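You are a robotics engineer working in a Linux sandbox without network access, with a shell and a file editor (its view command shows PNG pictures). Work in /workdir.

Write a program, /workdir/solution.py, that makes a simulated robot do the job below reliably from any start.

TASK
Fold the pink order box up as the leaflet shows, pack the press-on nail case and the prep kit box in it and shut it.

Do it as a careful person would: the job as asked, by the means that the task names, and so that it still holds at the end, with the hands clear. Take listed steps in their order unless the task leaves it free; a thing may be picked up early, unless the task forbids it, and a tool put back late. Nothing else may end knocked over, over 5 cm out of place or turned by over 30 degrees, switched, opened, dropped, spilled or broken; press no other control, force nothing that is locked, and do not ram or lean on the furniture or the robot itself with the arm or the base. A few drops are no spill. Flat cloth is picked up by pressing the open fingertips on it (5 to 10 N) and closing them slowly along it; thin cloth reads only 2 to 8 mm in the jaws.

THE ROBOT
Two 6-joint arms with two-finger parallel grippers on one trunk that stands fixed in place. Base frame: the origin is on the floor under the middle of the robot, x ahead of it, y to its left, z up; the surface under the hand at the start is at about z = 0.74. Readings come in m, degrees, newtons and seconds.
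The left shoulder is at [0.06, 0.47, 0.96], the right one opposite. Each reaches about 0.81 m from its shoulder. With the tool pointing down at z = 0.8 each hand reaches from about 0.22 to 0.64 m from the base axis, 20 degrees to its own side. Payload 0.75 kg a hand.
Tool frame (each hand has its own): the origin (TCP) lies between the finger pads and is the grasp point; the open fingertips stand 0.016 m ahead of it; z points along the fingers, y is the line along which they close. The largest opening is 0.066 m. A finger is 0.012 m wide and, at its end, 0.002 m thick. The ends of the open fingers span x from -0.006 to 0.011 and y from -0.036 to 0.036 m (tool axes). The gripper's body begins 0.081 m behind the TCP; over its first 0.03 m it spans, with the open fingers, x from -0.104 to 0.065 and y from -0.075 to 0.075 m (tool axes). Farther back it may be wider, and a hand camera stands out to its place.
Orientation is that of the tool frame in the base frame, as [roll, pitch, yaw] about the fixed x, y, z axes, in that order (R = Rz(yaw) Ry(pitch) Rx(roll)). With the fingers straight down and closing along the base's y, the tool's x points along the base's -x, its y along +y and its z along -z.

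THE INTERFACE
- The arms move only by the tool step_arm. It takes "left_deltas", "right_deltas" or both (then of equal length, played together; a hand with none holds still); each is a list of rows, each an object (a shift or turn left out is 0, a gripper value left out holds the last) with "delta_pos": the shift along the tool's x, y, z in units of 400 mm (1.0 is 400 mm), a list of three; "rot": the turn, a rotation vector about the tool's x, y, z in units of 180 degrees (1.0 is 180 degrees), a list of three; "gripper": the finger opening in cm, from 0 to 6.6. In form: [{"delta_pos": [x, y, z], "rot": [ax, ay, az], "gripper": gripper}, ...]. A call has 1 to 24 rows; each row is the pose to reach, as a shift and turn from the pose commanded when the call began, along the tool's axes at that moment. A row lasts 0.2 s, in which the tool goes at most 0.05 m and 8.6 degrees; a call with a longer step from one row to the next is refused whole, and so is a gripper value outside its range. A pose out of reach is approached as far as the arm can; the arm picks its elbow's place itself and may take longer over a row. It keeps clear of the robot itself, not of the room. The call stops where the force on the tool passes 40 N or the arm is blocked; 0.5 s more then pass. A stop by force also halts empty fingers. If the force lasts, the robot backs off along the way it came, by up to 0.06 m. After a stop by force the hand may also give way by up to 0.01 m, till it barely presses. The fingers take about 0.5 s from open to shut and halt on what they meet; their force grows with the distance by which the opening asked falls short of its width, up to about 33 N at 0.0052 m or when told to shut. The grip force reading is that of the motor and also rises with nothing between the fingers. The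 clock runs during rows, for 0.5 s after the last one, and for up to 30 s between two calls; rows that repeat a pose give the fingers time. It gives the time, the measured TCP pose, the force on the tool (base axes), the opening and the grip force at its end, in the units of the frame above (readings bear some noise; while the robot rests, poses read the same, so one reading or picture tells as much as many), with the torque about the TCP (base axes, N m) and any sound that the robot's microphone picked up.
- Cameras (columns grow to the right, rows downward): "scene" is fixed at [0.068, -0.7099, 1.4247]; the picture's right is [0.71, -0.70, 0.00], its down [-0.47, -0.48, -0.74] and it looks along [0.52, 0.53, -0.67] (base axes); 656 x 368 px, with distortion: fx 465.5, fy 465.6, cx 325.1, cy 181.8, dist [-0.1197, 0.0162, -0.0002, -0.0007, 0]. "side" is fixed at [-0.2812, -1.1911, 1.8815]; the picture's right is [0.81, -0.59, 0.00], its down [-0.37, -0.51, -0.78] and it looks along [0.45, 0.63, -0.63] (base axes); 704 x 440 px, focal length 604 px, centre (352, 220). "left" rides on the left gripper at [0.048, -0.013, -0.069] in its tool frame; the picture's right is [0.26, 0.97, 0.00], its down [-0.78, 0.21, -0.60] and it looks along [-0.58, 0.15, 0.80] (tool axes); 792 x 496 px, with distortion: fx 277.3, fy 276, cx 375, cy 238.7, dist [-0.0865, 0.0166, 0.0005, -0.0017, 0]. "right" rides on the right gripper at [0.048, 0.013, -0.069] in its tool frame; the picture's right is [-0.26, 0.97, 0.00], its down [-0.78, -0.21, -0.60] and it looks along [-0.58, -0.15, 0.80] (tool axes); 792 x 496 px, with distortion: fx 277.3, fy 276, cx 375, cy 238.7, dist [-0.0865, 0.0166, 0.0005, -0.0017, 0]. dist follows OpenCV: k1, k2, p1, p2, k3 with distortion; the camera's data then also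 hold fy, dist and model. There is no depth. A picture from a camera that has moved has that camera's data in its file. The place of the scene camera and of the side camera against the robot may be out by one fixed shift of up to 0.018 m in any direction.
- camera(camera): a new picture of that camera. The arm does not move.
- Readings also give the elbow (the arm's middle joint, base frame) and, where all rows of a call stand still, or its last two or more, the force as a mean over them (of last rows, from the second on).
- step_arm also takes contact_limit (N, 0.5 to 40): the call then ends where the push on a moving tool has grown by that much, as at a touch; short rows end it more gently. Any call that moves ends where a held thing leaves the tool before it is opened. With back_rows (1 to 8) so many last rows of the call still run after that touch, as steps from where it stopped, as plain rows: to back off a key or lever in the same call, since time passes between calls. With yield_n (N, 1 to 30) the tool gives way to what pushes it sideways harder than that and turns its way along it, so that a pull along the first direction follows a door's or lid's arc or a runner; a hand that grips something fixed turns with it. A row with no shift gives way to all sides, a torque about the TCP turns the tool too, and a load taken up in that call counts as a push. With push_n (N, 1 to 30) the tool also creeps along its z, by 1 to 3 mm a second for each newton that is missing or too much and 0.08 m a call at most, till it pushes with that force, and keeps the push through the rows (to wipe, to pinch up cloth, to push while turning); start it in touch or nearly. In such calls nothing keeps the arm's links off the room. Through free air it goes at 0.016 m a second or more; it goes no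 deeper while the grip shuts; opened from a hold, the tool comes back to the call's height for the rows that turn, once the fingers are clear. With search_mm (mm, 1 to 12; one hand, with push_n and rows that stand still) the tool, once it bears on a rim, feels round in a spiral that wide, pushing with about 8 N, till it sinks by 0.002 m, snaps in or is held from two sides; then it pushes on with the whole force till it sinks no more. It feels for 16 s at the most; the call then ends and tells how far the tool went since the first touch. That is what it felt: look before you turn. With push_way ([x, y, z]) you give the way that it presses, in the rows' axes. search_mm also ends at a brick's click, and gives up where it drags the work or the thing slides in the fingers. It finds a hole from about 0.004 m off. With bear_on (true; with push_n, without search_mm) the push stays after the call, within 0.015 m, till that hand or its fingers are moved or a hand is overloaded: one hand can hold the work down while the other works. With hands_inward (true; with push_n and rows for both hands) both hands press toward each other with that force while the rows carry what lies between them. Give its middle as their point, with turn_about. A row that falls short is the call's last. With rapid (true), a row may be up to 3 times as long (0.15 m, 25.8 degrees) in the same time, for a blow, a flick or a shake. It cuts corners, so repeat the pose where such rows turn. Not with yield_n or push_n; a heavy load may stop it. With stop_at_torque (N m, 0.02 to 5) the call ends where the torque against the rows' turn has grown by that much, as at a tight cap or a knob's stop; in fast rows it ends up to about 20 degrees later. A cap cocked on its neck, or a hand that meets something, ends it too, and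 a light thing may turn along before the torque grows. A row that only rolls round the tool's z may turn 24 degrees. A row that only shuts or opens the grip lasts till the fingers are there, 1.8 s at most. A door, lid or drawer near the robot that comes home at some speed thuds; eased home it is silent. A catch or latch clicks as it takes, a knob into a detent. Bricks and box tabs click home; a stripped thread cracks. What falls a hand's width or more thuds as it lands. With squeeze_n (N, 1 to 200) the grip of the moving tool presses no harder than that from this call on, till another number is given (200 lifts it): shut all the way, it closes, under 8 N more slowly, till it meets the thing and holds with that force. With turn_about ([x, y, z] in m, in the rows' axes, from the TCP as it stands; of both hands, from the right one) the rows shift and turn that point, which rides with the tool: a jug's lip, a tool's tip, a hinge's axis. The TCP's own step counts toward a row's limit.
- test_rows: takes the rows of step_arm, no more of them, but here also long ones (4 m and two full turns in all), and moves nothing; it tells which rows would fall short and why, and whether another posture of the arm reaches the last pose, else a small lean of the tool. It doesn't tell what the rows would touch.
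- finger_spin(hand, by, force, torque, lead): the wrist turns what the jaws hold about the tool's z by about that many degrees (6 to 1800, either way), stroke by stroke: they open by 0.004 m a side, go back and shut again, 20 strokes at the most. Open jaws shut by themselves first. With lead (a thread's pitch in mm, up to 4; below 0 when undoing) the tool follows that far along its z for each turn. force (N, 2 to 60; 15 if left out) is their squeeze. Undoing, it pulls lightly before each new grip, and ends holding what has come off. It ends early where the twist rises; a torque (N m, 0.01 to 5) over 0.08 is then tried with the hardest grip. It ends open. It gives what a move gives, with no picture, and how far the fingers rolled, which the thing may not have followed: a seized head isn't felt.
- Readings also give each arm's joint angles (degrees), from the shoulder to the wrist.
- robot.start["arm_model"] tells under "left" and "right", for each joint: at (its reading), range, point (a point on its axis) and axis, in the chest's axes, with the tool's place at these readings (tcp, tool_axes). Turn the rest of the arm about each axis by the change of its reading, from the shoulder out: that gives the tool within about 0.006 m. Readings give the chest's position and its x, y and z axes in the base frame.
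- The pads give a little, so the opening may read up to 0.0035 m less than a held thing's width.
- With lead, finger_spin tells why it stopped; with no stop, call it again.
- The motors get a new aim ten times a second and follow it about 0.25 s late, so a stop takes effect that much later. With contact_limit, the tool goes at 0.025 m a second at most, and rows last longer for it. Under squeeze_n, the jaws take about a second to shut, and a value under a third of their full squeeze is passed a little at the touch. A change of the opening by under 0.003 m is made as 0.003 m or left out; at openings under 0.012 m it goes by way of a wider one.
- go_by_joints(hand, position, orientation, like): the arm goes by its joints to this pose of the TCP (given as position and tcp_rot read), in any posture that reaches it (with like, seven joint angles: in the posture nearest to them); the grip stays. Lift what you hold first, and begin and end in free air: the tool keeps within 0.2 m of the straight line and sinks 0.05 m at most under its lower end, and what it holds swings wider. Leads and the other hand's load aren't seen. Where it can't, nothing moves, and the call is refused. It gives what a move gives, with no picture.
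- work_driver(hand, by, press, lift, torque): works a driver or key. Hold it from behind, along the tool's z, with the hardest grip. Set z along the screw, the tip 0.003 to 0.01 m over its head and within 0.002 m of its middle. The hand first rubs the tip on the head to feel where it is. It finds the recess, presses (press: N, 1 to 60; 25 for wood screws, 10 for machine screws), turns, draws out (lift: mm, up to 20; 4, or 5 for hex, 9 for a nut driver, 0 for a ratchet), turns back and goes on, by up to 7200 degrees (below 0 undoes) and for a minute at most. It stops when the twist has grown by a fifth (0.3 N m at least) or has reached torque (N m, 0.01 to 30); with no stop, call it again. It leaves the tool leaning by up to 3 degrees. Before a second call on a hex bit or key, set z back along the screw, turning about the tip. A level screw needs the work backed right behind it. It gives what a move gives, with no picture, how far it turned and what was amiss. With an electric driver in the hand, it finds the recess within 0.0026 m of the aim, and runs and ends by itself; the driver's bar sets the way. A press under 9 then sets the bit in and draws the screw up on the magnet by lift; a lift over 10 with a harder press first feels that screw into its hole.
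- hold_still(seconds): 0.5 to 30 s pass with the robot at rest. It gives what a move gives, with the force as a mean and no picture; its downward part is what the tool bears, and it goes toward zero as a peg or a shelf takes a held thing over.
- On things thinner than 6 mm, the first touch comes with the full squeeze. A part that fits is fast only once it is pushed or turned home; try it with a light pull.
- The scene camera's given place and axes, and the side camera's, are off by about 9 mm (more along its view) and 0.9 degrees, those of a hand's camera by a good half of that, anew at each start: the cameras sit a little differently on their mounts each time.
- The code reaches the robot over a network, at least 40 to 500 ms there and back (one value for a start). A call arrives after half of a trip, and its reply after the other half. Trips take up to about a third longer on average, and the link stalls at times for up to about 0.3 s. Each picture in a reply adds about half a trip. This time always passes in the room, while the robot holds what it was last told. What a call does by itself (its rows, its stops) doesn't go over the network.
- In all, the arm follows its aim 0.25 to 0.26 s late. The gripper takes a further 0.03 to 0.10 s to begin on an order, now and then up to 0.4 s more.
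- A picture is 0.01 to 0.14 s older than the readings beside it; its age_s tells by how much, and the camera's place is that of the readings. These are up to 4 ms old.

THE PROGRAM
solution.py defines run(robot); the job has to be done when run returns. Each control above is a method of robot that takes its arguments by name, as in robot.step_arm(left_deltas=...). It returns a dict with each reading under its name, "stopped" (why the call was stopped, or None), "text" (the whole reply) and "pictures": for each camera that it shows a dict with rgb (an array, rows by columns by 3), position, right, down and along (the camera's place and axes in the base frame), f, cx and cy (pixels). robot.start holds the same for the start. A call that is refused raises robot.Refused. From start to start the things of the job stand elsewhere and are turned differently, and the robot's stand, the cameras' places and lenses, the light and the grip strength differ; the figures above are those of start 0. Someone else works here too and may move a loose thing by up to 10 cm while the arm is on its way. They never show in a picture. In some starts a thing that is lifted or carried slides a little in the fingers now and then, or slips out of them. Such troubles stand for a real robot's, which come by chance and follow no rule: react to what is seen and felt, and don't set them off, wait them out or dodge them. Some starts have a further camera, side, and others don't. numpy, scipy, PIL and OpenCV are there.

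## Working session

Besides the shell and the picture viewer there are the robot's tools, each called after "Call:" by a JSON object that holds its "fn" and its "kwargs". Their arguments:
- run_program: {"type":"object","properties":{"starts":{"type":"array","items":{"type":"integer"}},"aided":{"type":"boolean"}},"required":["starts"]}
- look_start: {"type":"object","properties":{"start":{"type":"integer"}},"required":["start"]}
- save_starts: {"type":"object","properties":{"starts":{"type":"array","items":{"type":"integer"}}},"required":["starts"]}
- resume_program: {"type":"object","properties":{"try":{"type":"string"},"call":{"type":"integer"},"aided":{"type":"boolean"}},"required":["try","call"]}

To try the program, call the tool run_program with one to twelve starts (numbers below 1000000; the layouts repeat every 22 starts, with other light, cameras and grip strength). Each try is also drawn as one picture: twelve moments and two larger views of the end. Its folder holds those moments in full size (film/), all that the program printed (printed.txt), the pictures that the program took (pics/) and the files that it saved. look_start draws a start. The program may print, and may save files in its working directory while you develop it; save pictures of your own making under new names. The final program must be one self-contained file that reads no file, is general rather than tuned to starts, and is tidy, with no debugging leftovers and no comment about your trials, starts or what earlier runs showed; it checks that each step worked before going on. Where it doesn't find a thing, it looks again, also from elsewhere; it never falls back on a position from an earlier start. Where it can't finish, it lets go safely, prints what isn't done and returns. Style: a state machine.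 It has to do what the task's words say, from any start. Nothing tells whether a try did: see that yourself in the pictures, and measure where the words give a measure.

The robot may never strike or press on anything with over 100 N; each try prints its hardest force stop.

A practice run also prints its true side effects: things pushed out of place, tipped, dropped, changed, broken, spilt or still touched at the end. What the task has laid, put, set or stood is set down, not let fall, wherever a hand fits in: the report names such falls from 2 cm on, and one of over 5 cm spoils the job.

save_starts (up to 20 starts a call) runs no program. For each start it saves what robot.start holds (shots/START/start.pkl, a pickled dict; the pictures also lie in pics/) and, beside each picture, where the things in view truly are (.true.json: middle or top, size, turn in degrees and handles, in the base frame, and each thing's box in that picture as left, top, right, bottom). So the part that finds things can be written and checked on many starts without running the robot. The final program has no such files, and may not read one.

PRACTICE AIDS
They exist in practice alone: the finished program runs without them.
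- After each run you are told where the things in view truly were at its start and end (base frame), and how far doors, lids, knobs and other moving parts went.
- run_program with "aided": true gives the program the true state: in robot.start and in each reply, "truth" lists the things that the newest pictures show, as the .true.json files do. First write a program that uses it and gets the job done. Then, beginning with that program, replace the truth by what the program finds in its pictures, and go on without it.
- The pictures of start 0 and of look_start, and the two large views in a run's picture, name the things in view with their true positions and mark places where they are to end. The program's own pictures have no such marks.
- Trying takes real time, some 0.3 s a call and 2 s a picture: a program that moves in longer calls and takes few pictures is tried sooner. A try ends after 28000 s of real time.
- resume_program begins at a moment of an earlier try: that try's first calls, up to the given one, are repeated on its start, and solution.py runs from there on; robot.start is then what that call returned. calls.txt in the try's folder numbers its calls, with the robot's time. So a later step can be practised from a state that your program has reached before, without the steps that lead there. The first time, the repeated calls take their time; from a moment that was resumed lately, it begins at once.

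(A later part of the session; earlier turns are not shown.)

```bash
cd /workdir; sed -n 1,380p src/e_job.py
```

```text
# ---------------------------------------------------------------- the job

class State(Enum):
    SURVEY = "find the blank"
    CLEAR_TABLE = "slide the board aside"
    FETCH_BLANK = "slide the blank between the arms"
    SIDES = "fold the sides up"
    EARS = "fold the ears in"
    FRONT_WALL = "fold the front wall up"
    INNER_WALL = "fold the inner wall down and lock it"
    BACK_WALL = "fold the back wall up and crease the flap"
    WINGS = "fold the lid's wings in"
    PACK = "pack the nail case and the prep kit box"
    SHUT = "shut the lid"
    TIDY = "slide the board back"
    DONE = "done"


# Where the box is worked on: the lid points ahead when both hands work at its sides, and to
# the right when one works at its front and one at its back.
AHEAD, ACROSS, SHUTTING = flat_pose(318, 0, 0), flat_pose(347, -20, -90), flat_pose(315, -112, -90)
TURNING = flat_pose(352, -10, -35)
BOARD_ASIDE = 290
SEARCH_POINTS = [(370, 150), (340, 300), (440, 20), (290, 20), (470, 230), (270, 170)]
SLOTS = {CASE: (-15, 16), KIT: (38, -8)}        # place along u in the box, and how far off that the way down begins
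OVERBEND = {"side": 152, "ear": 150, "wing": 158}       # how far a crease is bent so that it springs back to upright
MOST_VISITS = 12


def front_angles(wall, over):
    return {"front wall": wall, "wall top": over / 2, "inner wall": over / 2}


def front_bend(box):
    return box.angles["wall top"] + box.angles["inner wall"]


def is_locked(box):
    """Only with its inner wall down does the front wall stay upright."""
    return box.angles["front wall"] > 82


def is_shut(box):
    return box.angles["back wall"] + box.angles["lid"] > 170


def back_angles(wall, lid=0, flap=0):
    return {"back wall": wall, "lid": lid, "flap": flap}


class Job:
    """The state machine. Each state checks what the last look showed, acts, looks again and names the next state."""

    def __init__(self, robot):
        self.rig = Rig(robot)
        self.calibration = Calibration(self.rig)
        self.state = State.SURVEY
        self.visits = Counter()
        self.box = Box(flat_pose(380, -100, 0))
        self.spans = {}         # hinges that were worked on since the last look, and where they may stand
        self.viewing_height = 170
        self.unsure = False     # whether the box has to be looked at before anything else
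        self.places = {}        # where the board and the loose things were last seen
        self.board_home = None
        self.packed = set()
        self.load = None
        self.extra_bend = Counter()

    def run(self):
        try:
            while self.state is not State.DONE:
                self.step()
            print("The box is folded, packed and shut.")
        except GiveUp as reason:
            self.back_off()
            states = list(State)
            print(f"Stopped: {reason}. Not done:", "; ".join(s.value for s in states[states.index(self.state):-1]))

    def step(self):
        self.visits[self.state] += 1
        if self.visits[self.state] > MOST_VISITS:
            raise GiveUp("too many tries")
        try:
            if self.unsure:
                self.look()
            self.state = getattr(self, self.state.name.lower())()
        except Setback as reason:
            print(f"Setback while trying to {self.state.value}: {reason}")
            self.back_off()
            if self.state in (State.SURVEY, State.CLEAR_TABLE, State.FETCH_BLANK):
                self.state = State.SURVEY
            else:
                self.unsure = True

    # ------------------------------------------------------------ moving, in the box frame

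    def lean(self, hand, tilt, spin=90):
        return lean(hand, tilt, spin, -90 * round(yaw_of(self.box.place) / 90))

    def on_table(self, waypoint):
        tool, force = waypoint if isinstance(waypoint, tuple) else (waypoint, NO_FORCE)
        return self.box.place @ tool, self.box.place[:3, :3] @ force

    def move(self, hand, path, grip=None, other=None, **style):
        """Move a hand along a path and, if one is given, the other hand along its own."""
        paths = {hand: path, -hand: other} if other else {hand: path}
        self.rig.move({key: list(map(self.on_table, own)) for key, own in paths.items()},
                      {hand: grip}, **style)

    def clear_height(self, hand):
        """How high the fingertips have to be to pass over the box, but for what lies far on the other hand's side."""
        _, y, z = np.vstack(polygons_of(self.box)).T
        return max(z[hand * (y - self.box.place[1, 3]) > -75].max() + 40, 75)

    def reach(self, hand, goal, grip=None):
        self.rig.travel({hand: self.box.place @ goal}, self.clear_height, {hand: grip})

    def goal(self, hand):
        return inverse(self.box.place) @ self.rig.arms[hand].goal()

    def fingertip(self, hand, finger=0.0):
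        return apply(inverse(self.box.place) @ self.rig.arms[hand].hand(), FINGERTIP + finger * Y)

    def pinch(self, hand, squeeze, widths):
        arm = self.rig.arms[hand]
        self.move(hand, [self.goal(hand)], grip=0, rest=6, squeeze=squeeze)
        if arm.opening > widths[1]:     # the jaws may be late
            self.rig.wait(2)
        if not widths[0] <= arm.opening <= widths[1]:
            raise Setback(f"the {arm.name} hand holds {arm.opening:.1f} mm")

    def let_go(self, hand, opening, distance=60):
        here = self.goal(hand)
        self.move(hand, [here], grip=opening, rest=3)
        self.move(hand, [here @ shift(z=-distance)], rest=0)

    def hold_down(self, hand, u, v, z=0, tilt=20, spin=150, force=13):
        """Press the shut fingers on the card so that it stays while the other hand works."""
        touch = tip((u, v, z + 3.5 + 4.8 * sin(tilt)), self.lean(hand, tilt, spin))
        self.rig.press({hand: self.box.place @ touch}, force, self.clear_height)

    def retire(self, *hands, place=None):
        """Take the hands to where they are out of the way and their cameras see the box."""
        place = self.box.place if place is None else place
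        x, y, _ = place[:3, 3] + (130 if self.state is State.WINGS else 35) * place[0, 0] * X
        goals = {hand: tip((x, y + 150 * hand, max(self.viewing_height, self.clear_height(hand) + 10)),
                           lean(hand, 45, 165)) for hand in hands}
        goals = {hand: goal for hand, goal in goals.items() if apart(goal, self.rig.arms[hand].goal())[0] > 25}
        if goals:
            self.rig.travel(goals, self.clear_height, dict.fromkeys(goals, WIDE_OPEN))

    def back_off(self):
        """Set down what is carried, loosen both grips and only then draw the hands back."""
        low = {hand: arm for hand, arm in self.rig.arms.items()
               if self.load or apply(arm.hand(), FINGERTIP)[2] < self.clear_height(hand)}
        for arm in self.rig.arms.values():
            arm.forget_plan()
        try:
            if self.load:
                self.set_down()
            if low:
                grips = {hand: min(arm.opening + 14, WIDE_OPEN) for hand, arm in low.items() if arm.opening > arm.grip + 1}
                self.rig.move({hand: [arm.goal()] for hand, arm in low.items()}, grips, rest=4)
            for hand, arm in low.items():
                self.rig.move({hand: [shift(z=4) @ arm.goal(), shift(z=4) @ arm.goal() @ shift(z=-60)]}, rest=0)
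        except Setback as reason:
            print(f"Setback while backing off: {reason}")
        self.load = None

    # ------------------------------------------------------------ looking

    def expect(self, angles, low=None, high=None):
        """Note where hinges that are about to be worked should come to rest."""
        for name, angle in angles.items():
            before = self.box.angles[name]
            self.spans[name] = (min(before, angle) - 10 if low is None else low,
                                max(before, angle) + 15 if high is None else high)
        self.box = self.box.changed(angles)

    def look(self):
        self.retire(LEFT, RIGHT)
        seen = recognise_box([self.rig.view(hand) for hand in NAME], self.box, self.spans)
        self.viewing_height = min(self.viewing_height + 35, 275) if seen is None else 170
        if seen is None:
            raise Setback("the box cannot be made out")
        if is_locked(seen):
            seen = seen.changed({**front_angles(90, 180), "left front ear": 90, "right front ear": 90})
        self.box, self.spans, self.unsure = seen, {}, False

    def spot(self, kind, distance):
        """Look at a thing from above with the left hand's camera; search for it if it is not where it was."""
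        arm = self.rig.arms[LEFT]
        near, elsewhere = self.places.get(kind), iter(SEARCH_POINTS)
        for _ in range(len(SEARCH_POINTS) + 3):
            searching = near is None
            near = flat_pose(*next(elsewhere, SEARCH_POINTS[0]), 0) if searching else near
            turn = about(Z, wrap(yaw_of(near), 90 if kind is BOARD else 180) / 2) @ lean(LEFT, 0, 0)
            eye = arm.mount[:3, 3]
            sight = eye + unit(FINGERTIP + 14 * X - eye) * (330 if searching else distance)
            self.rig.travel({LEFT: pose(turn, near[:3, 3] + kind.top * Z - turn @ sight)},
                            self.clear_height, {LEFT: WIDE_OPEN})
            views = [self.rig.view(LEFT)]
            seen = find_thing(views, kind, near[:3, 3], 150)
            if seen is not None and not searching and apart(seen, near)[0] < 20:
                self.places[kind] = seen
                for thing in set(SLOTS) - self.packed if kind is BOARD else ():
                    self.places[thing] = find_thing(views, thing, seen[:3, 3], 160)
                return seen
            near = seen
        raise Setback(f"the {kind.name} is not to be seen")

    def sight_blank(self, viewpoints):
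        """Look at the flat blank with both hands from these (u, v, z, tilt, spin), mirrored for the right hand."""
        before = len(self.calibration.sightings)
        for u, v, z, tilt, spin in viewpoints:
            goals = {hand: self.box.place @ tip((u, v * hand, z), lean(hand, tilt, spin)) for hand in NAME}
            self.rig.travel(goals, self.clear_height, dict.fromkeys(NAME, WIDE_OPEN))
            for hand in NAME:
                self.box = self.calibration.sight(hand, self.box)
        if len(self.calibration.sightings) == before:
            raise Setback("the blank is not where it should be")

    # ------------------------------------------------------------ making room

    def survey(self):
        if self.visits[self.state] == 1:
            pictures = self.rig.robot.start["pictures"]
        else:
            pictures = {name: self.rig.robot.camera(camera=name)["pictures"][name]
                        for name in ("scene", "left", "right")}
        views = [View(picture) for picture in pictures.values()]
        self.box = locate_box(views, self.box, 260, 30)
        for kind in SLOTS:
            self.places[kind] = find_thing(views, kind, np.array(SEARCH_POINTS[0]), 220)
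        self.sight_blank([(-30, 190, 170, 45, 165), (-40, 190, 150, 35, 90)])
        if min(map(self.calibration.count, NAME)) < 2:
            raise Setback("the blank is not seen by both hands")
        seen = [place[:2, 3] for place in self.places.values() if place is not None]
        self.places[BOARD] = flat_pose(*np.mean(seen, 0), 0) if seen else None
        return State.CLEAR_TABLE

    def slide(self, touches, motion):
        """Press shut fingers on a flat thing and take it through this motion in the table frame."""
        def dragging(start):
            end = motion @ start
            force = 3 * unit((end - start)[:3, 3]) - 9 * Z
            return [(start, force), (end, force), pressing(end, 9)]

        touches = self.rig.press(touches, 9, self.clear_height)
        self.rig.move({hand: dragging(start) for hand, start in touches.items()}, pace=12)

    def slide_board(self, goal):
        """Slide the board by the spot that is farthest from its rim and from what lies on it."""
        board = self.places[BOARD]
        things = {kind: self.places[kind] for kind in set(SLOTS) - self.packed if self.places[kind] is not None}
        spots = np.array([(x, y, 7) for x in range(-68, 69, 4) for y in range(-68, 69, 4)], float)
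        room = 82 - np.abs(spots[:, :2]).max(1)
        spots = apply(board, spots)
        for kind, place in things.items():
            beyond = np.abs(apply(inverse(place), spots)[:, :2]) - np.array([kind.width, kind.length]) / 2
            room = np.minimum(room, np.linalg.norm(np.maximum(beyond, 0), axis=1) - 8)
        motion = shift(*(goal - board[:2, 3]))
        leading = (spots - board[:3, 3]) @ unit(motion[:3, 3])
        self.slide({LEFT: tip(spots[np.argmax(np.minimum(room, 40) + 0.03 * leading)], lean(LEFT, 0, 0))}, motion)
        self.places.update({kind: motion @ place for kind, place in {**things, BOARD: board}.items()})

    def clear_table(self):
        board = self.spot(BOARD, 320)
        if self.board_home is None:
            self.box = self.calibration.sight(LEFT, self.box)
            board = self.spot(BOARD, 320)
            self.board_home = board[:2, 3]
        if board[1, 3] > BOARD_ASIDE - 20:
            return State.FETCH_BLANK
        self.slide_board((board[0, 3], BOARD_ASIDE + 5))
        return State.CLEAR_TABLE

    def fetch_blank(self):
        """The right hand drags the blank near; it takes both hands to turn it straight."""
        place = self.box.place
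        x, y, yaw = *(place - AHEAD)[:2, 3], yaw_of(place)
        if abs(x) > 8 or abs(y) > 20 or abs(yaw) > 4:
            if np.hypot(x, y) > 100:
                touches = {RIGHT: tip(apply(place, (33, 0, 5)), lean(RIGHT, 15, 150))}
            else:
                touches = {hand: place @ tip((20, 72 * hand, 5), lean(hand, 18, 150)) for hand in NAME}
            self.slide(touches, between(place, AHEAD, 1.1) @ inverse(place))      # the fingers creep by a tenth
            self.box = self.box.changed(place=AHEAD)
            self.calibration.lay += 1
            self.sight_blank([(35, 150, 170, 45, 165)])
            return State.FETCH_BLANK
        self.sight_blank([(20, 95, 150, 10, 90), (-20, 80, 55, 40, 90), (0, 125, 55, 30, 10), (60, 140, 32, 40, 90)])
        return State.SIDES

    # ------------------------------------------------------------ folding

    def lift_side(self, hand, push):
        """Push a fingertip against a flat side's cut edge and lift it by friction, till the crease keeps it up."""
        def at(point):
            return tip(point, self.lean(hand, 10), 15 * hand)

        def lifted(angle, push):
            point = bearing + card_point({name: angle}, name, 0, 144 * hand) - card_point({}, name, 0, 144 * hand)
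            return at(point), push * (inward * cos(angle) - Z * sin(angle))

        name, edge, inward = NAME[hand] + " side", 144 * hand * Y, -hand * Y
        self.reach(hand, at(edge - 12 * inward + 16 * Z), grip=30)
        self.move(hand, [at(edge - 9 * inward + 8 * Z), at(edge - 8 * inward - 2 * Z)], pace=4)
        floor = max(self.fingertip(hand, 15 * hand)[2], 1)
        touch = at(edge + 1.5 * inward + (floor - 1.5) * Z)
        self.move(hand, [touch, (touch, push * inward)], pace=4)
        depth = (self.fingertip(hand, 15 * hand) - edge) @ inward
        if depth > 3 + push / 2:
            raise Setback("the fingertip missed the card's edge")
        bearing = edge + depth * inward + floor * Z
        self.move(hand, [lifted(angle, push) for angle in np.linspace(0, 32, 9)], pace=3)
        self.move(hand, [lifted(32, 0), shift(*-18 * inward) @ lifted(32, 0)[0]], pace=6, rest=0)
        return floor

    def arc(self, hand, hinge, radius, angle, opening, tilt=45):
        """The trailing fingertip on a circle about a hinge that runs along u at the table's level."""
        point = (hinge[0], hand * (hinge[1] + radius * cos(angle)), 1.8 + radius * sin(angle))
        return tip(point, self.lean(hand, tilt), hand * opening / 2)

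    def bend_over(self, hand, hinge, radius, opening, end, dwell):
        """Push a raised panel far past upright, so that it stands upright once it has sprung back."""
        def at(angle, radius=radius):
            return self.arc(hand, hinge, radius, angle, opening, np.interp(angle, (60, 150), (36, 45)))

        self.move(hand, [at(angle) for angle in np.linspace(65, end, 9)])
        self.rig.wait(dwell)
        self.move(hand, [at(angle) for angle in np.linspace(end, 62, 7)] + [at(52, 95)], rest=0)

    def overbend(self, name):
        return min(OVERBEND[name.split()[-1]] + self.extra_bend[name], 164)

    def learn_overbend(self, name, wanted):
        """A crease that has come to rest a little short is bent farther the next time."""
        if 0 < wanted - self.box.angles[name] < 25:
            self.extra_bend[name] += 0.8 * (wanted - self.box.angles[name])

    def sides(self):
        hand = next((hand for hand in (RIGHT, LEFT) if self.box.angles[NAME[hand] + " side"] < 87.5), None)
        if hand is None:
            return State.EARS
        name, hinge = NAME[hand] + " side", (0, 85.5)
        angle = self.box.angles[name]
        push = 15 + min(self.visits[self.state] // 2, 3)
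        self.retire(hand)
        self.hold_down(-hand, 0, -14 * hand, tilt=18, force=push + 2)
        self.expect({name: 90}, low=-2)
        self.expect({NAME[hand] + ear: -22 for ear in (" front ear", " back ear")})
        if angle > 45:
            self.reach(hand, self.arc(hand, hinge, 46.5, angle - 25, 30, 36), grip=30)
        else:
            floor = 1.8
            if angle < 9:
                floor = self.lift_side(hand, push)
            else:
                self.reach(hand, self.arc(hand, hinge, 75, 15, 30, 28), grip=30)
            under = [(70, 12, 28), (66, 1, 32), (58, 1, 32), (51, 2, 32)] + [(47, a, 32) for a in (12, 25, 37, 50)]
            self.move(hand, [shift(z=floor - 1.8) @ self.arc(hand, hinge, radius, a, 30, tilt)
                             for radius, a, tilt in under], pace=6, rest=0)
        self.bend_over(hand, hinge, 46.5, 30, self.overbend(name), 20)
        self.look()
        self.learn_overbend(name, 90)
        return State.SIDES

    def carry(self, hand, places):
        """Slide the pinched box through these places."""
        grip = self.goal(hand)
        path = [between(first, last, part) @ shift(z=3) @ grip
                for first, last in zip([self.box.place] + places, places) for part in np.linspace(0, 1, 13)[1:]]
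        try:
            self.rig.move({hand: path + [places[-1] @ grip]}, carrying=True)
        finally:
            carried = self.rig.arms[hand].goal() @ inverse(grip)
            self.box = self.box.changed(place=flat_pose(*carried[:2, 3], yaw_of(carried)))
```

```bash
cd /workdir; sed -n 380,750p src/e_job.py
```

```text
            self.box = self.box.changed(place=flat_pose(*carried[:2, 3], yaw_of(carried)))

    def grip_side(self):
        upward = panel_frames(self.box.angles)["right side"][:3, :3] @ -Y
        self.retire(LEFT)
        self.reach(RIGHT, tip(self.box.point("right side", 0, -120.5), tool_axes(-upward, -X)), grip=25)
        self.pinch(RIGHT, 15, (0.8, 6))
        return self.goal(RIGHT)

    def turn_by_side(self):
        """Turn the box so that its front lies at the left hand; the way keeps its ears off the robot's stand."""
        if apart(self.box.place, ACROSS)[0] > 45 or apart(self.box.place, ACROSS)[1] > 12:
            self.grip_side()
            self.carry(RIGHT, [TURNING, ACROSS] if yaw_of(self.box.place) > -30 else [ACROSS])
            self.let_go(RIGHT, 25)
            self.look()
            return True
        return False

    def open_ears(self):
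        """The ears that stand out so far that they would jam their wall, each with its hand and its side."""
        ears = [(hand, side, NAME[side] + (" front ear" if hand == LEFT else " back ear"))
                for hand in NAME for side in NAME]
        return [ear for ear in ears if self.box.angles[ear[2]] < 79.5]

    def ears(self):
        ears = self.open_ears()
        if not ears:
            return State.FRONT_WALL
        if self.turn_by_side():
            return State.EARS
        hand = ears[0][0]
        ears = [ear for ear in ears if ear[0] == hand]
        self.retire(hand)
        if is_locked(self.box):
            self.hold_down(LEFT, -63, 0, 55, tilt=35)
        else:
            self.hold_down(-hand, 155 * hand, 0)
        for ear in ears:
            self.fold_ear(*ear)
        self.look()
        for _, _, name in ears:
            self.learn_overbend(name, 85)
        return State.EARS

    def fold_ear(self, hand, side, name):
        """Pinch an ear from above and swing it in; the hand stands so that its wrist has room for the swing."""
        def at(angle):
            wall = NAME[side] + " side"
            angles = {wall: np.interp(angle, (0, 90), (self.box.angles[wall], 91.5))}
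            frame, turn = (panel_frames({**angles, name: own})[name] for own in (angle, max(angle, 0)))
            outward, upward = turn[:3, :3] @ X * -hand, turn[:3, :3] @ Y * side
            return tip(apply(frame, (-107.3 * hand, 118.5 * side, HALF_CARD)),
                       tool_axes(outward * sin(8) - upward * cos(8), outward * side))

        start, end = max(self.box.angles[name], 0), self.overbend(name)
        self.reach(hand, at(self.box.angles[name]), grip=30)
        self.expect({name: 85}, low=-35)
        self.move(hand, [at(start)], grip=14, pace=8)
        self.pinch(hand, 22, (0.8, 7))
        self.move(hand, [at(angle) for angle in np.linspace(start, end, 16)[1:]])
        self.rig.wait(5)
        self.move(hand, [at(angle) for angle in np.linspace(end, 86, 6)], rest=0)
        self.let_go(hand, 25)

    def at_front(self, u, z, tilt=0, opening=0):
        """The left hand's outer fingertip, or with no opening the middle of its jaws, before the front wall."""
        return tip((u, 0, z), lean(LEFT, tilt, 90, 90), opening / 2)

    def front_wall(self):
        """Bend the front wall up and its top and inner wall over, far enough for the jaws to take all three."""
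        def under(wall, over):
            u, _, z = card_point(front_angles(wall, over), "inner wall", -172.3, 0, -HALF_CARD)
            return self.at_front(u, z, 45, 30)

        wall = self.box.angles["front wall"]
        if wall > 28 and front_bend(self.box) > 25:
            return State.INNER_WALL
        if self.turn_by_side():
            return State.FRONT_WALL
        u, _, z = self.box.point("inner wall", -186, 0)
        entry = self.at_front(u + 14, max(z - 20, 4.5), 48, 64)
        self.retire(LEFT)
        self.expect(front_angles(42, 45), low=-2)
        grip = self.grip_side() if z < 22 else None     # with the box lifted, a finger fits under the front
        if grip is not None:
            self.move(RIGHT, [shift(z=26) @ grip], carrying=True)
        self.reach(LEFT, shift(-45, 0, 5) @ entry, grip=64)
        self.move(LEFT, [shift(-25) @ entry, entry], pace=10)
        if grip is not None:
            self.move(RIGHT, [grip], pace=12)
            self.let_go(RIGHT, 25)
        self.hold_down(RIGHT, 33, 0, tilt=15, spin=135, force=14)
        rising = [under(angle, 6 + angle / 6) for angle in np.linspace(max(wall, 18), 90, 6)]
        self.move(LEFT, rising[:1], grip=30, rest=0)
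        self.move(LEFT, rising + [under(90, over) for over in (35, 50, 65, 80, 92, 100)], pace=12)
        self.rig.wait(3)
        self.move(LEFT, [under(*angles) for angles in ((90, 80), (80, 60), (60, 50), (45, 45), (35, 35))]
                  + [self.at_front(-150, 80, 45, 30)], rest=0)
        self.look()
        return State.FRONT_WALL

    def gather_front(self):
        """Take the front wall between the jaws and draw the inner wall down against it."""
        self.retire(LEFT)
        self.hold_down(RIGHT, 105, 0, force=14)
        self.reach(LEFT, self.at_front(-175, 27, 55, 66), grip=66)
        self.expect(front_angles(90, 180), low=5, high=105)
        self.expect({NAME[side] + " front ear": 90 for side in NAME})
        gathering = [(66, (-110, 30, 55), (-85, 36, 55), (-70, 38, 55)), (60, (-70, 38, 40)), (53, (-70, 38, 25)),
                     (47, (-70, 38, 12), (-70, 34, 0)), (40, (-70, 24, 0)), (35, (-70, 6, 0)),
                     (27, (-69.5, 6, 0)), (20, (-69, 7, 0)), (9, (-68, 7, 0))]
        for opening, *places in gathering:
            self.move(LEFT, [self.at_front(*place, opening) for place in places],
                      grip=opening * (opening > 12), pace=8, rest=2, squeeze=FULL_SQUEEZE)

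    def inner_wall(self):
        """Slide a light pinch down the double wall till its tabs click into the floor, and press it home."""
        if is_locked(self.box) and "click" in self.rig.heard:
            return State.BACK_WALL
        if is_locked(self.box):
            self.reach(LEFT, self.at_front(-63.3, 19), grip=30)
        else:
            self.gather_front()
        for _ in range(3):
            for squeeze in (FULL_SQUEEZE, 5):
                self.pinch(LEFT, squeeze, (5, 13))
            self.move(LEFT, [pressing(self.goal(LEFT), 7), pressing(self.at_front(-63.3, 8), 7)], pace=2, rest=3)
            self.move(LEFT, [pressing(self.goal(LEFT), 3)], grip=24, rest=5)
            self.move(LEFT, [self.at_front(-63.3, z) for z in (9, 21)], pace=6, squeeze=FULL_SQUEEZE)
            if "click" in self.rig.heard:
                break
        self.move(LEFT, [self.at_front(-63.3, 80)], rest=0)
        if "click" in self.rig.heard:
            self.press_on_front(-62.5, 23)
        self.look()
        return State.INNER_WALL

    def press_on_front(self, u, force):
        touch = self.box.place @ tip((u, 0, 60), self.lean(LEFT, 0, 0))
        touch = self.rig.press({LEFT: touch}, 8, self.clear_height)[LEFT]
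        self.rig.move({LEFT: [pressing(touch, force)]}, rest=5)

    def grip_front(self, z):
        self.reach(LEFT, self.at_front(-63.3, z), grip=35)
        self.pinch(LEFT, FULL_SQUEEZE, (5, 13))
        return self.goal(LEFT)

    def turn_by_front(self, place):
        if apart(self.box.place, place)[0] > 30 or apart(self.box.place, place)[1] > 10:
            self.retire(RIGHT, place=min(place, self.box.place, key=lambda frame: frame[1, 3]))
            self.grip_front(28)
            self.carry(LEFT, [place])
            self.let_go(LEFT, 30)
            self.look()
            return True
        return False

    def back_wall(self):
        """Take the flap between the fingers, and by it raise the back wall and then bend the flap."""
        def at(wall, lid, flap, depth=24):
            point = card_point(back_angles(wall, lid, flap), "flap", 294.5 - depth, 0)
            return tip(point, self.lean(RIGHT, min(90 - wall - lid - flap, 65)))

        wall, lid, flap = map(self.box.angles.get, back_angles(0))
        if flap > 42 and self.box.point("lid", 200, 0)[2] > 14:
            return State.WINGS
        if self.open_ears():
            return State.EARS
        if self.turn_by_front(ACROSS):
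            return State.BACK_WALL
        lift = 50 * (self.box.point("flap", 270, 0)[2] < 45)     # with the box lifted, a finger fits under the flap
        grip = self.grip_front(22)
        self.move(LEFT, [shift(z=lift) @ grip], carrying=True)
        self.reach(RIGHT, shift(z=0.9 * lift) @ at(wall, lid, flap, -30), grip=60)
        self.move(RIGHT, [shift(z=0.9 * lift) @ at(wall, lid, flap)])
        if lift:
            wall, lid, flap = max(wall, 14), 0, max(flap, 11)
            self.move(RIGHT, [shift(z=15) @ self.goal(RIGHT), at(wall, lid, flap)], other=[grip])
        self.move(LEFT, [pressing(grip, 8)], rest=0)
        self.expect(back_angles(15, 0, 55), low=-5, high=75)
        self.pinch(RIGHT, 12, (0.8, 7))
        self.move(RIGHT, [at(angle, 3, flap * (angle < 20)) for angle in np.linspace(wall, 98, 14)[1:]])
        self.rig.wait(2)
        self.move(RIGHT, [at(angle, 3, 0) for angle in np.linspace(98, 22, 10)]
                  + [at(max(2, 22 - angle / 2.5), 0, angle) for angle in np.linspace(0, 100, 13)[1:]])
        self.rig.wait(1)
        self.move(RIGHT, [at(wall, 0, flap) for wall, flap in np.linspace((2, 100), (16, 56), 6)], rest=0)
        self.let_go(RIGHT, 50, 50)
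        self.let_go(LEFT, 30)
        self.look()
        return State.BACK_WALL

    def wings(self):
        """Put a finger under a wing while the lid stands off the table, hold the lid down and bend the wing over."""
        def on_lid(wall, above=0):
            point = card_point(back_angles(wall), "lid", 170, -20 * hand, 4 + above)
            return tip(point, about(Z, -20 * hand) @ self.lean(-hand, 25, 150))

        if self.turn_by_front(AHEAD):
            return State.WINGS
        hand = next((hand for hand in NAME if self.box.angles[NAME[hand] + " wing"] < 88.5), None)
        if hand is None:
            return State.PACK
        name, hinge = NAME[hand] + " wing", (200, 81.5)
        angle, height = self.box.angles[name], self.box.point("lid", 200, 0)[2]
        wall = np.degrees(np.arcsin(height / 135))
        beside = self.arc(hand, hinge, 40, 18, 60)
        entry = shift(z=np.clip(height - 32, -8, 40)) @ beside
        self.retire(hand)
        self.reach(-hand, on_lid(wall, 15), grip=0)
        flatten = [on_lid(angle) for angle in np.linspace(wall, 0, 5)] + [pressing(on_lid(0), 13)]
        self.expect({name: 92}, low=-5)
        if angle < 40:
            self.reach(hand, shift(y=50 * hand) @ entry, grip=60)
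            self.move(hand, [entry])
            self.move(-hand, flatten, other=[beside], pace=8)
            self.move(hand, [self.arc(hand, hinge, 39, 30, 60), self.arc(hand, hinge, 38, 45, 60)], pace=6, rest=0)
            self.move(hand, [self.arc(hand, hinge, 38, 55, 34)], grip=34, rest=0)
        else:
            self.move(-hand, flatten, pace=8)
            self.reach(hand, self.arc(hand, hinge, 38, angle - 30, 34, 36), grip=34)
        self.bend_over(hand, hinge, 38, 34, self.overbend(name), 15)
        self.move(hand, [self.arc(hand, hinge, 170, 62, 34)], rest=0)
        self.move(-hand, [on_lid(angle) for angle in np.linspace(0, wall + 3, 5)], pace=12, rest=0)
        self.look()
        self.learn_overbend(name, 93)
        return State.WINGS

    # ------------------------------------------------------------ packing

    def pack(self):
        kind = next((kind for kind in SLOTS if kind not in self.packed), None)
        if kind is None:
            return State.SHUT
        self.retire(RIGHT)
        place = self.spot(kind, 200)
        u, v, _ = apply(inverse(self.box.place), place[:3, 3])
        inside = abs(u) < 60 and abs(v) < 80
        if inside and u > SLOTS[kind][0] - 7 - self.visits[self.state] and u < SLOTS[kind][0] + 12:
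            self.packed.add(kind)
            return State.PACK
        on_board = np.abs(place - self.places[BOARD])[:2, 3].max() < 85
        self.pick(kind, place, 6 if on_board else 2.5 * inside, max(-0.8 * u, 0) * inside, 9 if inside else 18)
        self.put_in(kind)
        self.packed.clear()     # one thing may have shoved the other
        return State.PACK

    def pick(self, kind, place, ground, tilt, play):
        turn = about(Z, wrap(yaw_of(place) + 45, 180) - 45) @ about(Y, tilt) @ lean(LEFT, 0, 0)
        grasp = tip(place[:3, 3] + Z * (ground + 5 + kind.width / 2 * sin(tilt)), turn)
        self.rig.travel({LEFT: grasp @ shift(z=-35)}, self.clear_height, {LEFT: min(kind.width + play, WIDE_OPEN)})
        seen = find_thing([self.rig.view(LEFT)], kind, place[:3, 3], 40)
        if seen is None or apart(seen, place)[0] > 12:
            raise Setback(f"the {kind.name} is no longer where it was")
        self.rig.move({LEFT: [grasp]}, pace=12, rest=2)
        if (self.rig.arms[LEFT].hand() - grasp)[2, 3] > 6:
            raise Setback(f"a finger stands on the {kind.name}")
        self.pinch(LEFT, 7, (kind.width - 5, kind.width + 4))
        self.load = kind

    def put_in(self, kind):
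        """Set the thing down on its back edge, tilted, so that the front finger needs no room."""
        u, aside = SLOTS[kind]
        rest = tip((u, 0, 8.5 + kind.width / 2 * sin(16)), about(Y, 16) @ lean(LEFT, 0, 0))
        above = shift(aside, 0, 72) @ rest
        here = self.goal(LEFT)
        self.places[kind] = self.box.place @ shift(u)
        self.move(LEFT, [shift(z=(above - here)[2, 3]) @ here, above], rest=0, carrying=True)
        self.move(LEFT, [between(rest, above, 0.4), rest], pace=12, carrying=True)
        self.move(LEFT, [rest], grip=kind.width + 5, rest=3)
        self.load = None
        self.move(LEFT, [between(rest, above, 0.45), shift(z=15) @ above], pace=15, rest=0)

    def set_down(self):
        """Lower what the left hand carries until it rests on something."""
        arm = self.rig.arms[LEFT]
        while arm.opening > 30 and apply(arm.goal(), FINGERTIP)[2] > 9 and (arm.hand() - arm.goal())[2, 3] < 5:
            self.rig.move({LEFT: [shift(z=-5) @ arm.goal()]})

    # ------------------------------------------------------------ shutting

    def shut(self):
        if is_shut(self.box):
            return State.TIDY
        if self.turn_by_front(SHUTTING):
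            return State.SHUT
        if self.box.angles["lid"] < 22:
            self.raise_lid()
        else:
            self.regain_lid()
        self.tuck_flap()
        self.look()
        return State.SHUT

    def straddle(self, lid, gap=1.0):
        """The right hand's leading fingertip on the lid, and its trailing one behind the back wall."""
        point = card_point(back_angles(89.5, lid), "lid", 178.7, 0, -HALF_CARD)
        tilt = min(62, np.degrees(np.arccos((68 + gap - point[0]) / 63.1)))
        return tip(point, self.lean(RIGHT, tilt), 31.6)

    def raise_lid(self):
        """Raise the back wall, and bend the lid most of the way over while the left hand stops the box."""
        def behind(wall, u, tilt=58, off=4.0, finger=0.0):
            return tip(card_point(back_angles(wall), "lid", u, 0, -off), self.lean(RIGHT, tilt), finger)

        wall = self.box.angles["back wall"] + self.box.angles["lid"] / 2
        grip = self.grip_front(30)
        self.move(LEFT, [pressing(grip, 8)], rest=0)
        self.reach(RIGHT, behind(max(wall - 3, 9), 280, 55), grip=0)
        self.expect(back_angles(88, 89, 88), low=0, high=100)
        self.move(RIGHT, [behind(max(wall - 3, 9), 246, 55)]
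                  + [behind(angle, np.interp(angle, (wall, 45), (236, 227))) for angle in np.linspace(wall, 95, 12)])
        self.rig.wait(2)
        self.move(RIGHT, [behind(89.5, u, 62, HALF_CARD, -1) for u in (224, 178.7)], pace=10)
        for opening in (20, 42, 64):
            self.move(RIGHT, [behind(89.5, 178.7, 62, HALF_CARD, opening / 2 - 0.4)], grip=opening)
        self.move(RIGHT, [self.straddle(lid) for lid in (4, 9, 14, 19)], pace=6)
        self.move(RIGHT, [shift(z=-4) @ self.straddle(19)], other=[grip])
        self.move(LEFT, [grip], grip=24, rest=4)
        self.move(LEFT, [self.at_front(u, z, tilt, 24)      # a push low on the front wall would tip the box
                         for u, z, tilt in ((-73, 38, 15), (-73, 48, 40), (-73, 52, 62), (-68, 52, 62))])
        self.move(RIGHT, [shift(z=drop) @ self.straddle(lid) for lid, drop in np.linspace((25, -4), (58, 0), 6)], pace=8)

    def regain_lid(self):
        """Bring a lid over that has sprung back from an earlier try, while the left hand stops the box."""
        over = self.straddle(58)
        behind = max(self.box.point("lid", u, 0)[0] for u in (124, 246)) - 10
        self.reach(LEFT, self.at_front(-85, 52, 62, 24), grip=24)
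        self.move(LEFT, [self.at_front(-68, 52, 62, 24)])
        self.reach(RIGHT, shift(behind, 0, 30) @ over, grip=64)
        self.expect(back_angles(88, 89, 88), low=0, high=100)
        self.move(RIGHT, [shift(25, 0, 20) @ over, over], pace=8)

    def tuck_flap(self):
        """Push the flap in behind the front wall as the lid comes down, and press the lid home."""
        def on_flap(lid, flap, off=0):
            return tip(card_point(back_angles(89.5, lid, flap), "flap", 275.9, 0, -3 - off), self.lean(LEFT, 55))

        self.move(LEFT, [self.at_front(-105, 55, 60, 24), self.at_front(-125, 75, 55)], rest=0)
        self.move(LEFT, [self.at_front(-112, 110, 55), on_flap(57, 52, 14), on_flap(57, 52, 2)], grip=0)
        for lid, flap in ((58, 68), (59, 80), (60, 92), (62, 102), (65, 106), (72, 104)):
            self.move(RIGHT, [self.straddle(lid)], other=[on_flap(lid, flap)], pace=6)
        self.move(RIGHT, [self.straddle(73)], other=[on_flap(73, 90, 6)], pace=6)
        self.move(LEFT, [self.at_front(-90, 85, 55), self.at_front(-190, 110, 35)], rest=0)
        nearly = self.straddle(86, 3)
        self.move(RIGHT, [self.straddle(80, 3), nearly], pace=4)
        self.press_on_front(-57, 12)    # the fingertip spans the seam, so the lid ends flush with the front wall
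        self.move(RIGHT, [shift(4, 0, 10) @ nearly, shift(30, 0, 70) @ nearly], pace=15, rest=0)
        self.rig.wait(3)

    def tidy(self):
        """Slide the board back to where it lay, or as near to that as the box allows."""
        self.retire(RIGHT)
        goal = np.maximum(self.board_home, (0, self.box.place[1, 3] + 67 + 97))
        board = self.spot(BOARD, 320)
        if np.linalg.norm(board[:2, 3] - goal) < 15:
            self.look()
            return State.DONE if is_shut(self.box) else State.SHUT
        self.slide_board(goal)
        return State.TIDY


def run(robot):
    Job(robot).run()
```

```bash
cd /workdir/dev; cat dry2.py; cat mk.py; cat ../src/z_dev.py
```

```text
"""dry run: perfect tracking, clearances. usage: dry2.py start [state ...]"""
from vis import *
import sol,geo,traceback,builtins
S=int(sys.argv[1]); st=pickle.load(open(f'/workdir/shots/{S}/start.pkl','rb'))
T={t['name']:t for c in st['pictures'] for t in json.load(open(f'/workdir/shots/{S}/pics/000_{c}.true.json'))['things']}
tb=true_box(T.values()); c0=np.array(T['press-on nail case']['centre'])*1000
TP={CASE:flat_pose(*c0[:2],3),KIT:flat_pose(c0[0]+74,c0[1],-5),BOARD:flat_pose(c0[0]+38,c0[1],0)}
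GN={'front wall':'front','wall top':'top','inner wall':'inner','back wall':'back','lid':'lid','flap':'flap'}
for s in('left','right'):
    for k,n in(('side','side'),('front ear','fear'),('back ear','bear'),('wing','wing')): GN[f'{s} {k}']=n+s[0].upper()
import os; ONLY=os.environ.get('ONLY','').split()
class R: start=st
job=Job(R); worst={}; clock=Counter(); last={'box':tb}; snaps=[]
M_=lambda M:pose(M[:3,:3],M[:3,3]/1000)
aim0=Arm.aim; buf=[]
def aim(a,g,f): r=aim0(a,g,f); buf.append((a.name,a.planned.copy())); return r
Arm.aim=aim
def send(rig,rows,grips,options,carrying):
    fs=[f for f in traceback.extract_stack() if f.filename=='/tmp/sol.py' and f.name not in('run','step','move')]; tag=job.state.name+':'+'/'.join(f.name+str(f.lineno) for f in fs[:3])
    clock[job.state.name]+=0.2*len(rows)+0.9*((len(rows)+23)//24); A={a.name:a for a in rig.arms.values()}
    for h,w in grips.items():
        if w is not None: rig.arms[h].opening=w
    free=any(f.name=='travel' for f in fs); box=job.box if (not job.spans or fs[0].name=='look' or any(f.name=='look' for f in fs)) else last['box']
    ang={GN[k]:v for k,v in box.angles.items()}; n=len(rows[0]); hs=None
    for i,(nm,q) in enumerate(buf):
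        A[nm].joints=q
        if (i%(2*n)==n-1 or i==len(buf)-1) and (not ONLY or job.state.name in ONLY):
            hs={k:(M_(inverse(job.box.place)@a.hand()),round(a.opening/4)*4/1000) for k,a in A.items()}; B=M_(job.box.place); B[2,3]+=.74
            for k,v in geo.clear(ang,hs,B,lim=0.006,skip=() if free else tuple(GN.values())).items():
                if k[0][1]=='f' and k[1] in('table','base'): continue
                d=worst.setdefault(tag,{}); d[k]=min(d.get(k,99),v)
    snaps.append((tag,ang,hs)); buf.clear()
    for h,c in rows[-1].items(): rig.arms[h].command=c
Rig.send=send; Rig.wait=lambda r,s:clock.update({job.state.name:s}); Rig.view=lambda r,h,slack=0:clock.update({job.state.name:0.6})
sol.locate_box=lambda *a:tb
def rec(v,b,s): last['box']=b; return b
sol.recognise_box=rec
def find(v,k,near,reach): return job.places[k] if job.places.get(k) is not None else TP[k]
sol.find_thing=find
def sight(c,h,b): c.sightings.append((h,)); last['box']=b; return b
Calibration.sight=sight
Job.pinch=lambda j,h,s,w:setattr(j.rig.arms[h],'opening',np.mean(w))
Job.fingertip=lambda j,h,f=0:np.array([0,144.*h,2])
_w=Job.gather_front
def gf(j): _w(j); j.rig.heard+='click'
Job.gather_front=gf
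def off(j): traceback.print_exc(limit=-5); raise SystemExit
Job.back_off=off
try: job.run()
finally:
    for t,d in worst.items(): print(t,' '.join(f'{a}:{b}={v:.0f}' for (a,b),v in sorted(d.items(),key=lambda k:k[1])[:5]))
    print({k:round(v) for k,v in clock.items()},round(sum(clock.values())))
    if len(sys.argv)>2: geo.show([geo.draw(a,h) for t,a,h in snaps if any(t.endswith(x) for x in sys.argv[2:])][:4])
"""mk.py [resume=RUN:CALL] [stop=STATE] [truth=0/1] [maxset=N] [state=S] [hook=file]  -> dev solution.py"""
import sys,glob; sys.path.insert(0,'/workdir/dev'); import build
cfg={}
for a in sys.argv[1:]:
    k,v=a.split('=',1)
    if k=='resume':
        r,st,n=v.split(':'); v=glob.glob(f'/workdir/runs/{int(r):03d}_start{st}/ck_{int(n):04d}_*.pkl')[-1]; print(v)
    if k=='hook': v=open(v).read()
    cfg[k]=int(v) if v.lstrip('-').isdigit() else v
s=build.source(True).replace('#CFG#',f'CFG.update({cfg!r})'); compile(s,'s','exec'); open('/workdir/solution.py','w').write(s)


# ================================================================ DEV HARNESS
import pickle, io, time, traceback, builtins, os
CFG = dict(resume=None, stop=None, truth=1, maxset=4, state=None, hook=None)
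#CFG#
np.set_printoptions(precision=1, suppress=True, linewidth=200)
_TN = {'lid flap': 'flap', 'left lid wing': 'left wing', 'right lid wing': 'right wing'}
class D: n = 0; t = 0; truth = {}; pics = {}; sets = 0; gauge = None; job = None; f = None; calls = []; fresh = set(); rel = {}
def log(*a):
    if D.f is None: D.f = open('log.txt', 'a')
    D.f.write(f'[{D.n} {D.t:.0f}] ' + ' '.join(str(x) for x in a) + '\n'); D.f.flush()
def print(*a): log('PRINT', *a); builtins.print(*[str(x)[:160] for x in a])
def _sh(n): return ''.join(w[0] for w in n.split()) if n != 'lid' else 'lid'
def true_box():
    b = Box(np.eye(4)); b.z = 0; b.tilt = 0
    for n, t in D.truth.items():
        if n == 'pink order box': b.place = flat_pose(t['centre'][0] * 1000, t['centre'][1] * 1000, t['yaw'] + 90); b.tilt = t.get('tilt')
        elif 'now' in t and _TN.get(n[15:], n[15:]) in HINGES: b.angles[_TN.get(n[15:], n[15:])] = t['now']
    return b
def _p(M): return f'({M[0,3]:.1f} {M[1,3]:.1f} {yaw_of(M):.1f})'
def _ang(b): return ' '.join(f'{_sh(k)}={v:.0f}' for k, v in b.angles.items() if abs(v) > 1.5)
class Proxy:
    Refused = Exception
    def __init__(s, r): s.r = r; s.start = r.start; s.Refused = r.Refused; s.note(r.start)
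    def note(s, rep):
        D.t = rep.get('time_s', D.t)
        tr = rep.get('truth') or []
        if isinstance(tr, dict): tr = tr.get('things', [])
        D.fresh = {t['name'] for t in tr}
        for t in tr:
            o = D.truth.get(t['name'])
            if o and t['name'] in ('press-on nail case', 'prep kit box') and 'order board' in D.truth:
                b = [x for x in tr if x['name'] == 'order board']; rel = np.subtract(t['centre'], (b[0] if b else D.truth['order board'])['centre']) * 1000; old = D.rel.get(t['name'])
                if b and old is not None and np.abs(rel - old).max() > 8 and D.job.state.value[:4] != 'pack' and not D.job.packed: log('MOVED', t['name'], old, '->', rel)
                if b: D.rel[t['name']] = rel
            D.truth[t['name']] = t
    def __getattr__(s, name):
        def f(**k):
            rep = getattr(s.r, name)(**k); D.n += 1; s.note(rep)
            if name == 'camera': D.pics[k['camera']] = rep['pictures'][k['camera']]
            odd = {a: b for a, b in rep.items() if 'reach' in a or (a in ('stopped', 'heard') and b)}
            fs = [x.name + str(x.lineno) for x in traceback.extract_stack()[:-1] if x.filename == __file__ and not x.name.startswith('_') and x.name not in ('run', 'step', 'move', 'send')]
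            if odd: log('ODD', '/'.join(fs), str(odd)[:200])
            if name != 'camera' and D.job is not None:
                tb = true_box()
                D.calls.append(dict(n=D.n, t=D.t, where=fs, box=(tb.place, tb.angles), est=D.job.box.place, rep={a: b for a, b in rep.items() if a not in ('text', 'truth', 'pictures')},
                                    goal={h: a.goal() for h, a in D.job.rig.arms.items()}))
            return rep
        return f
_take = Rig.take_in
def _take_in(rig, rep):
    _take(rig, rep)
    if D.calls: D.calls[-1]['hand'] = {h: a.hand() for h, a in rig.arms.items()}
Rig.take_in = _take_in
class _P(pickle.Pickler):
    def persistent_id(s, o):
        if isinstance(o, Proxy): return ('robot', 0)
        if isinstance(o, Kind): return ('kind', o.name)
        if isinstance(o, State): return ('state', o.name)
        if isinstance(o, type) and o.__module__ == Job.__module__: return ('cls', o.__name__)
class _U(pickle.Unpickler):
    def persistent_load(s, p):
        return {'robot': lambda n: D.robot, 'kind': lambda n: {k.name: k for k in (CASE, KIT, BOARD)}[n], 'state': lambda n: State[n], 'cls': lambda n: globals()[n]}[p[0]](p[1])
def _dump(name, o):
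    with open(name, 'wb') as f: _P(f).dump(o)
def _pack(views, names):
    return [dict(pic={k: (cv2.imencode('.png', v)[1] if k == 'rgb' else v) for k, v in D.pics[n].items()}, camera=v.camera, slack=v.slack) for v, n in zip(views, names)]
_view = Rig.view
def _rview(rig, hand, *a, **k):
    v = _view(rig, hand, *a, **k); v.name = NAME[hand]; v.pic = D.pics[v.name]; return v
Rig.view = _rview
def _pk(views):
    return [dict(pic={k: (cv2.imencode('.png', x)[1] if k == 'rgb' else x) for k, x in v.pic.items()}, camera=v.camera, slack=v.slack) for v in views if hasattr(v, 'pic')]
_rec = recognise_box
def recognise_box(views, box, spans, *a, **k):
    t0 = time.process_time(); seen = _rec(views, box, spans, *a, **k); tb = true_box(); dt = time.process_time() - t0
    _dump(f'look_{D.n:04d}.pkl', dict(views=_pk(views), place=box.place, angles=box.angles, spans=spans, true=(tb.place, tb.angles) if D.truth else None, gauge=D.gauge, state=D.job.state.name))
    if not D.truth:
        log('LOOK', None if seen is None else _p(seen.place) + ' ' + _ang(seen), f'{dt:.1f}s'); return seen
    g = (D.gauge if D.gauge is not None else np.eye(4)) @ tb.place
    if seen is None: log('LOOK none; true', _p(g), _ang(tb))
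    else: log('LOOK true', _p(g), _ang(tb), '| err', _p(inverse(g) @ seen.place), ' '.join(f'{_sh(k)}{seen.angles[k]-v:+.0f}' for k, v in tb.angles.items() if abs(seen.angles[k] - v) > 2.5), f'sup {support(views, seen):.0f}/{lit_points(views, seen)} {dt:.1f}s', 'TILT' * (tb.tilt > 2))
    if CFG['truth']:
        ok = seen is not None and apart(seen.place, g)[0] < 6 and apart(seen.place, g)[1] < 3
        seen = box.changed(tb.angles, seen.place if ok else g)
    return seen
_find = find_thing
_KN = {'nail case': 'press-on nail case', 'prep kit box': 'prep kit box', 'board': 'order board'}
def find_thing(views, kind, near, reach, *a, **k):
    seen = _find(views, kind, near, reach, *a, **k); t = D.truth.get(_KN[kind.name])
    g = None if t is None else (D.gauge if D.gauge is not None else np.eye(4)) @ flat_pose(t['centre'][0] * 1000, t['centre'][1] * 1000, t['yaw'] + 90)
    if _pk(views): _dump(f'thing_{D.n:04d}.pkl', dict(views=_pk(views), kind=kind.name, near=near, reach=reach, true=g, fresh=_KN[kind.name] in D.fresh))
    log('FIND', kind.name, None if seen is None else _p(seen), 'true', None if g is None else _p(g))
    if CFG['truth'] and g is not None and _KN[kind.name] in D.fresh and (seen is None or apart(seen, g)[0] > 12): log('  override'); return g
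    return seen
_sight = Calibration.sight
def _csight(c, hand, blank):
    n = len(c.sightings); t0 = time.process_time(); b = _sight(c, hand, blank); tb = true_box(); a = c.rig.arms[hand]
    if D.truth and len(c.sightings) > n: D.gauge = b.place @ inverse(tb.place)
    log('SIGHT', NAME[hand], 'ok' if len(c.sightings) > n else 'FAIL', 'lay', c.lay, _p(b.place), 'true', _p(tb.place), 'mount', a.mount[:3, 3], f'{time.process_time()-t0:.1f}s')
    return b
Calibration.sight = _csight
_step = Job.step
class _Stop(Exception): pass
def _jstep(job):
    _dump(f'ck_{D.n:04d}_{job.state.name}.pkl', (job, D.gauge, D.truth))
    log('STEP', job.state.name, job.visits[job.state] + 1, f'real {time.time()-D.t0:.0f}')
    if job.state.name == CFG['stop']: raise _Stop
    _step(job)
Job.step = _jstep
_off = Job.back_off
def _back_off(job):
    D.sets += 1; tb = true_box(); log('SETBACK at', traceback.format_exc(limit=-3).replace('\n', ' ').split('in ', 1)[-1][:0], 'true', _p(tb.place), _ang(tb))
    if D.sets > CFG['maxset']: raise _Stop
    _off(job)
Job.back_off = _back_off
def run(robot):
    D.t0 = time.time(); D.robot = Proxy(robot)
    try:
        if CFG['resume']:
            job, D.gauge, truth = _U(open(CFG['resume'], 'rb')).load(); D.truth = {**truth, **D.truth} if D.truth else {}; D.n = int(os.path.basename(CFG['resume'])[3:7])
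            if CFG['state']: job.state = State[CFG['state']]
        else: job = Job(D.robot)
        D.job = job
        if CFG['hook']: globals()['job'] = job; exec(CFG['hook'], globals())
        job.run()
    except _Stop: log('STOP')
    except Exception: log(traceback.format_exc()); builtins.print(traceback.format_exc(limit=-2)[-400:])
    finally:
        tb = true_box(); log('END', _p(tb.place), _ang(tb), f'real {time.time()-D.t0:.0f}'); _dump('calls.pkl', D.calls)
```

```bash
cd /workdir/dev; time ONLY="SHUT" python3 dry2.py 1 2>&1 | tail -40
```

```text
The box is folded, packed and shut.
SHUT:shut1623/turn_by_front1489/grip_front1482 lrail:slab=5
SHUT:shut1626/raise_lid1647/reach1076 lf+:front=-1 lf-:inner=-1 lf+:top=2 lf-:top=2 lf+:inner=6
SHUT:shut1629/tuck_flap1685/press_on_front1478 ldummy:rrail=-15 ldummy:rhouse=0 ldummy:rcam=5
SHUT:shut1629/tuck_flap1685/press_on_front1479 ldummy:rrail=-15 ldummy:rhouse=0 ldummy:rcam=5
SHUT:shut1629/tuck_flap1686 ldummy:rrail=-15 ldummy:rf+=-9 ldummy:rcam=-1 ldummy:rhouse=3
SHUT:shut1630/look1141/retire1110 ldummy:rrail=-14 ldummy:rf+=-9 lf+:lid=-1 lf-:lid=-1 lf+:flap=-1
{'SURVEY': 14, 'CLEAR_TABLE': 28, 'FETCH_BLANK': 54, 'SIDES': 141, 'EARS': 187, 'FRONT_WALL': 51, 'INNER_WALL': 68, 'BACK_WALL': 57, 'WINGS': 123, 'PACK': 58, 'SHUT': 126, 'TIDY': 44} 952
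real	0m20.384s
user	0m20.220s
sys	0m0.136s
```

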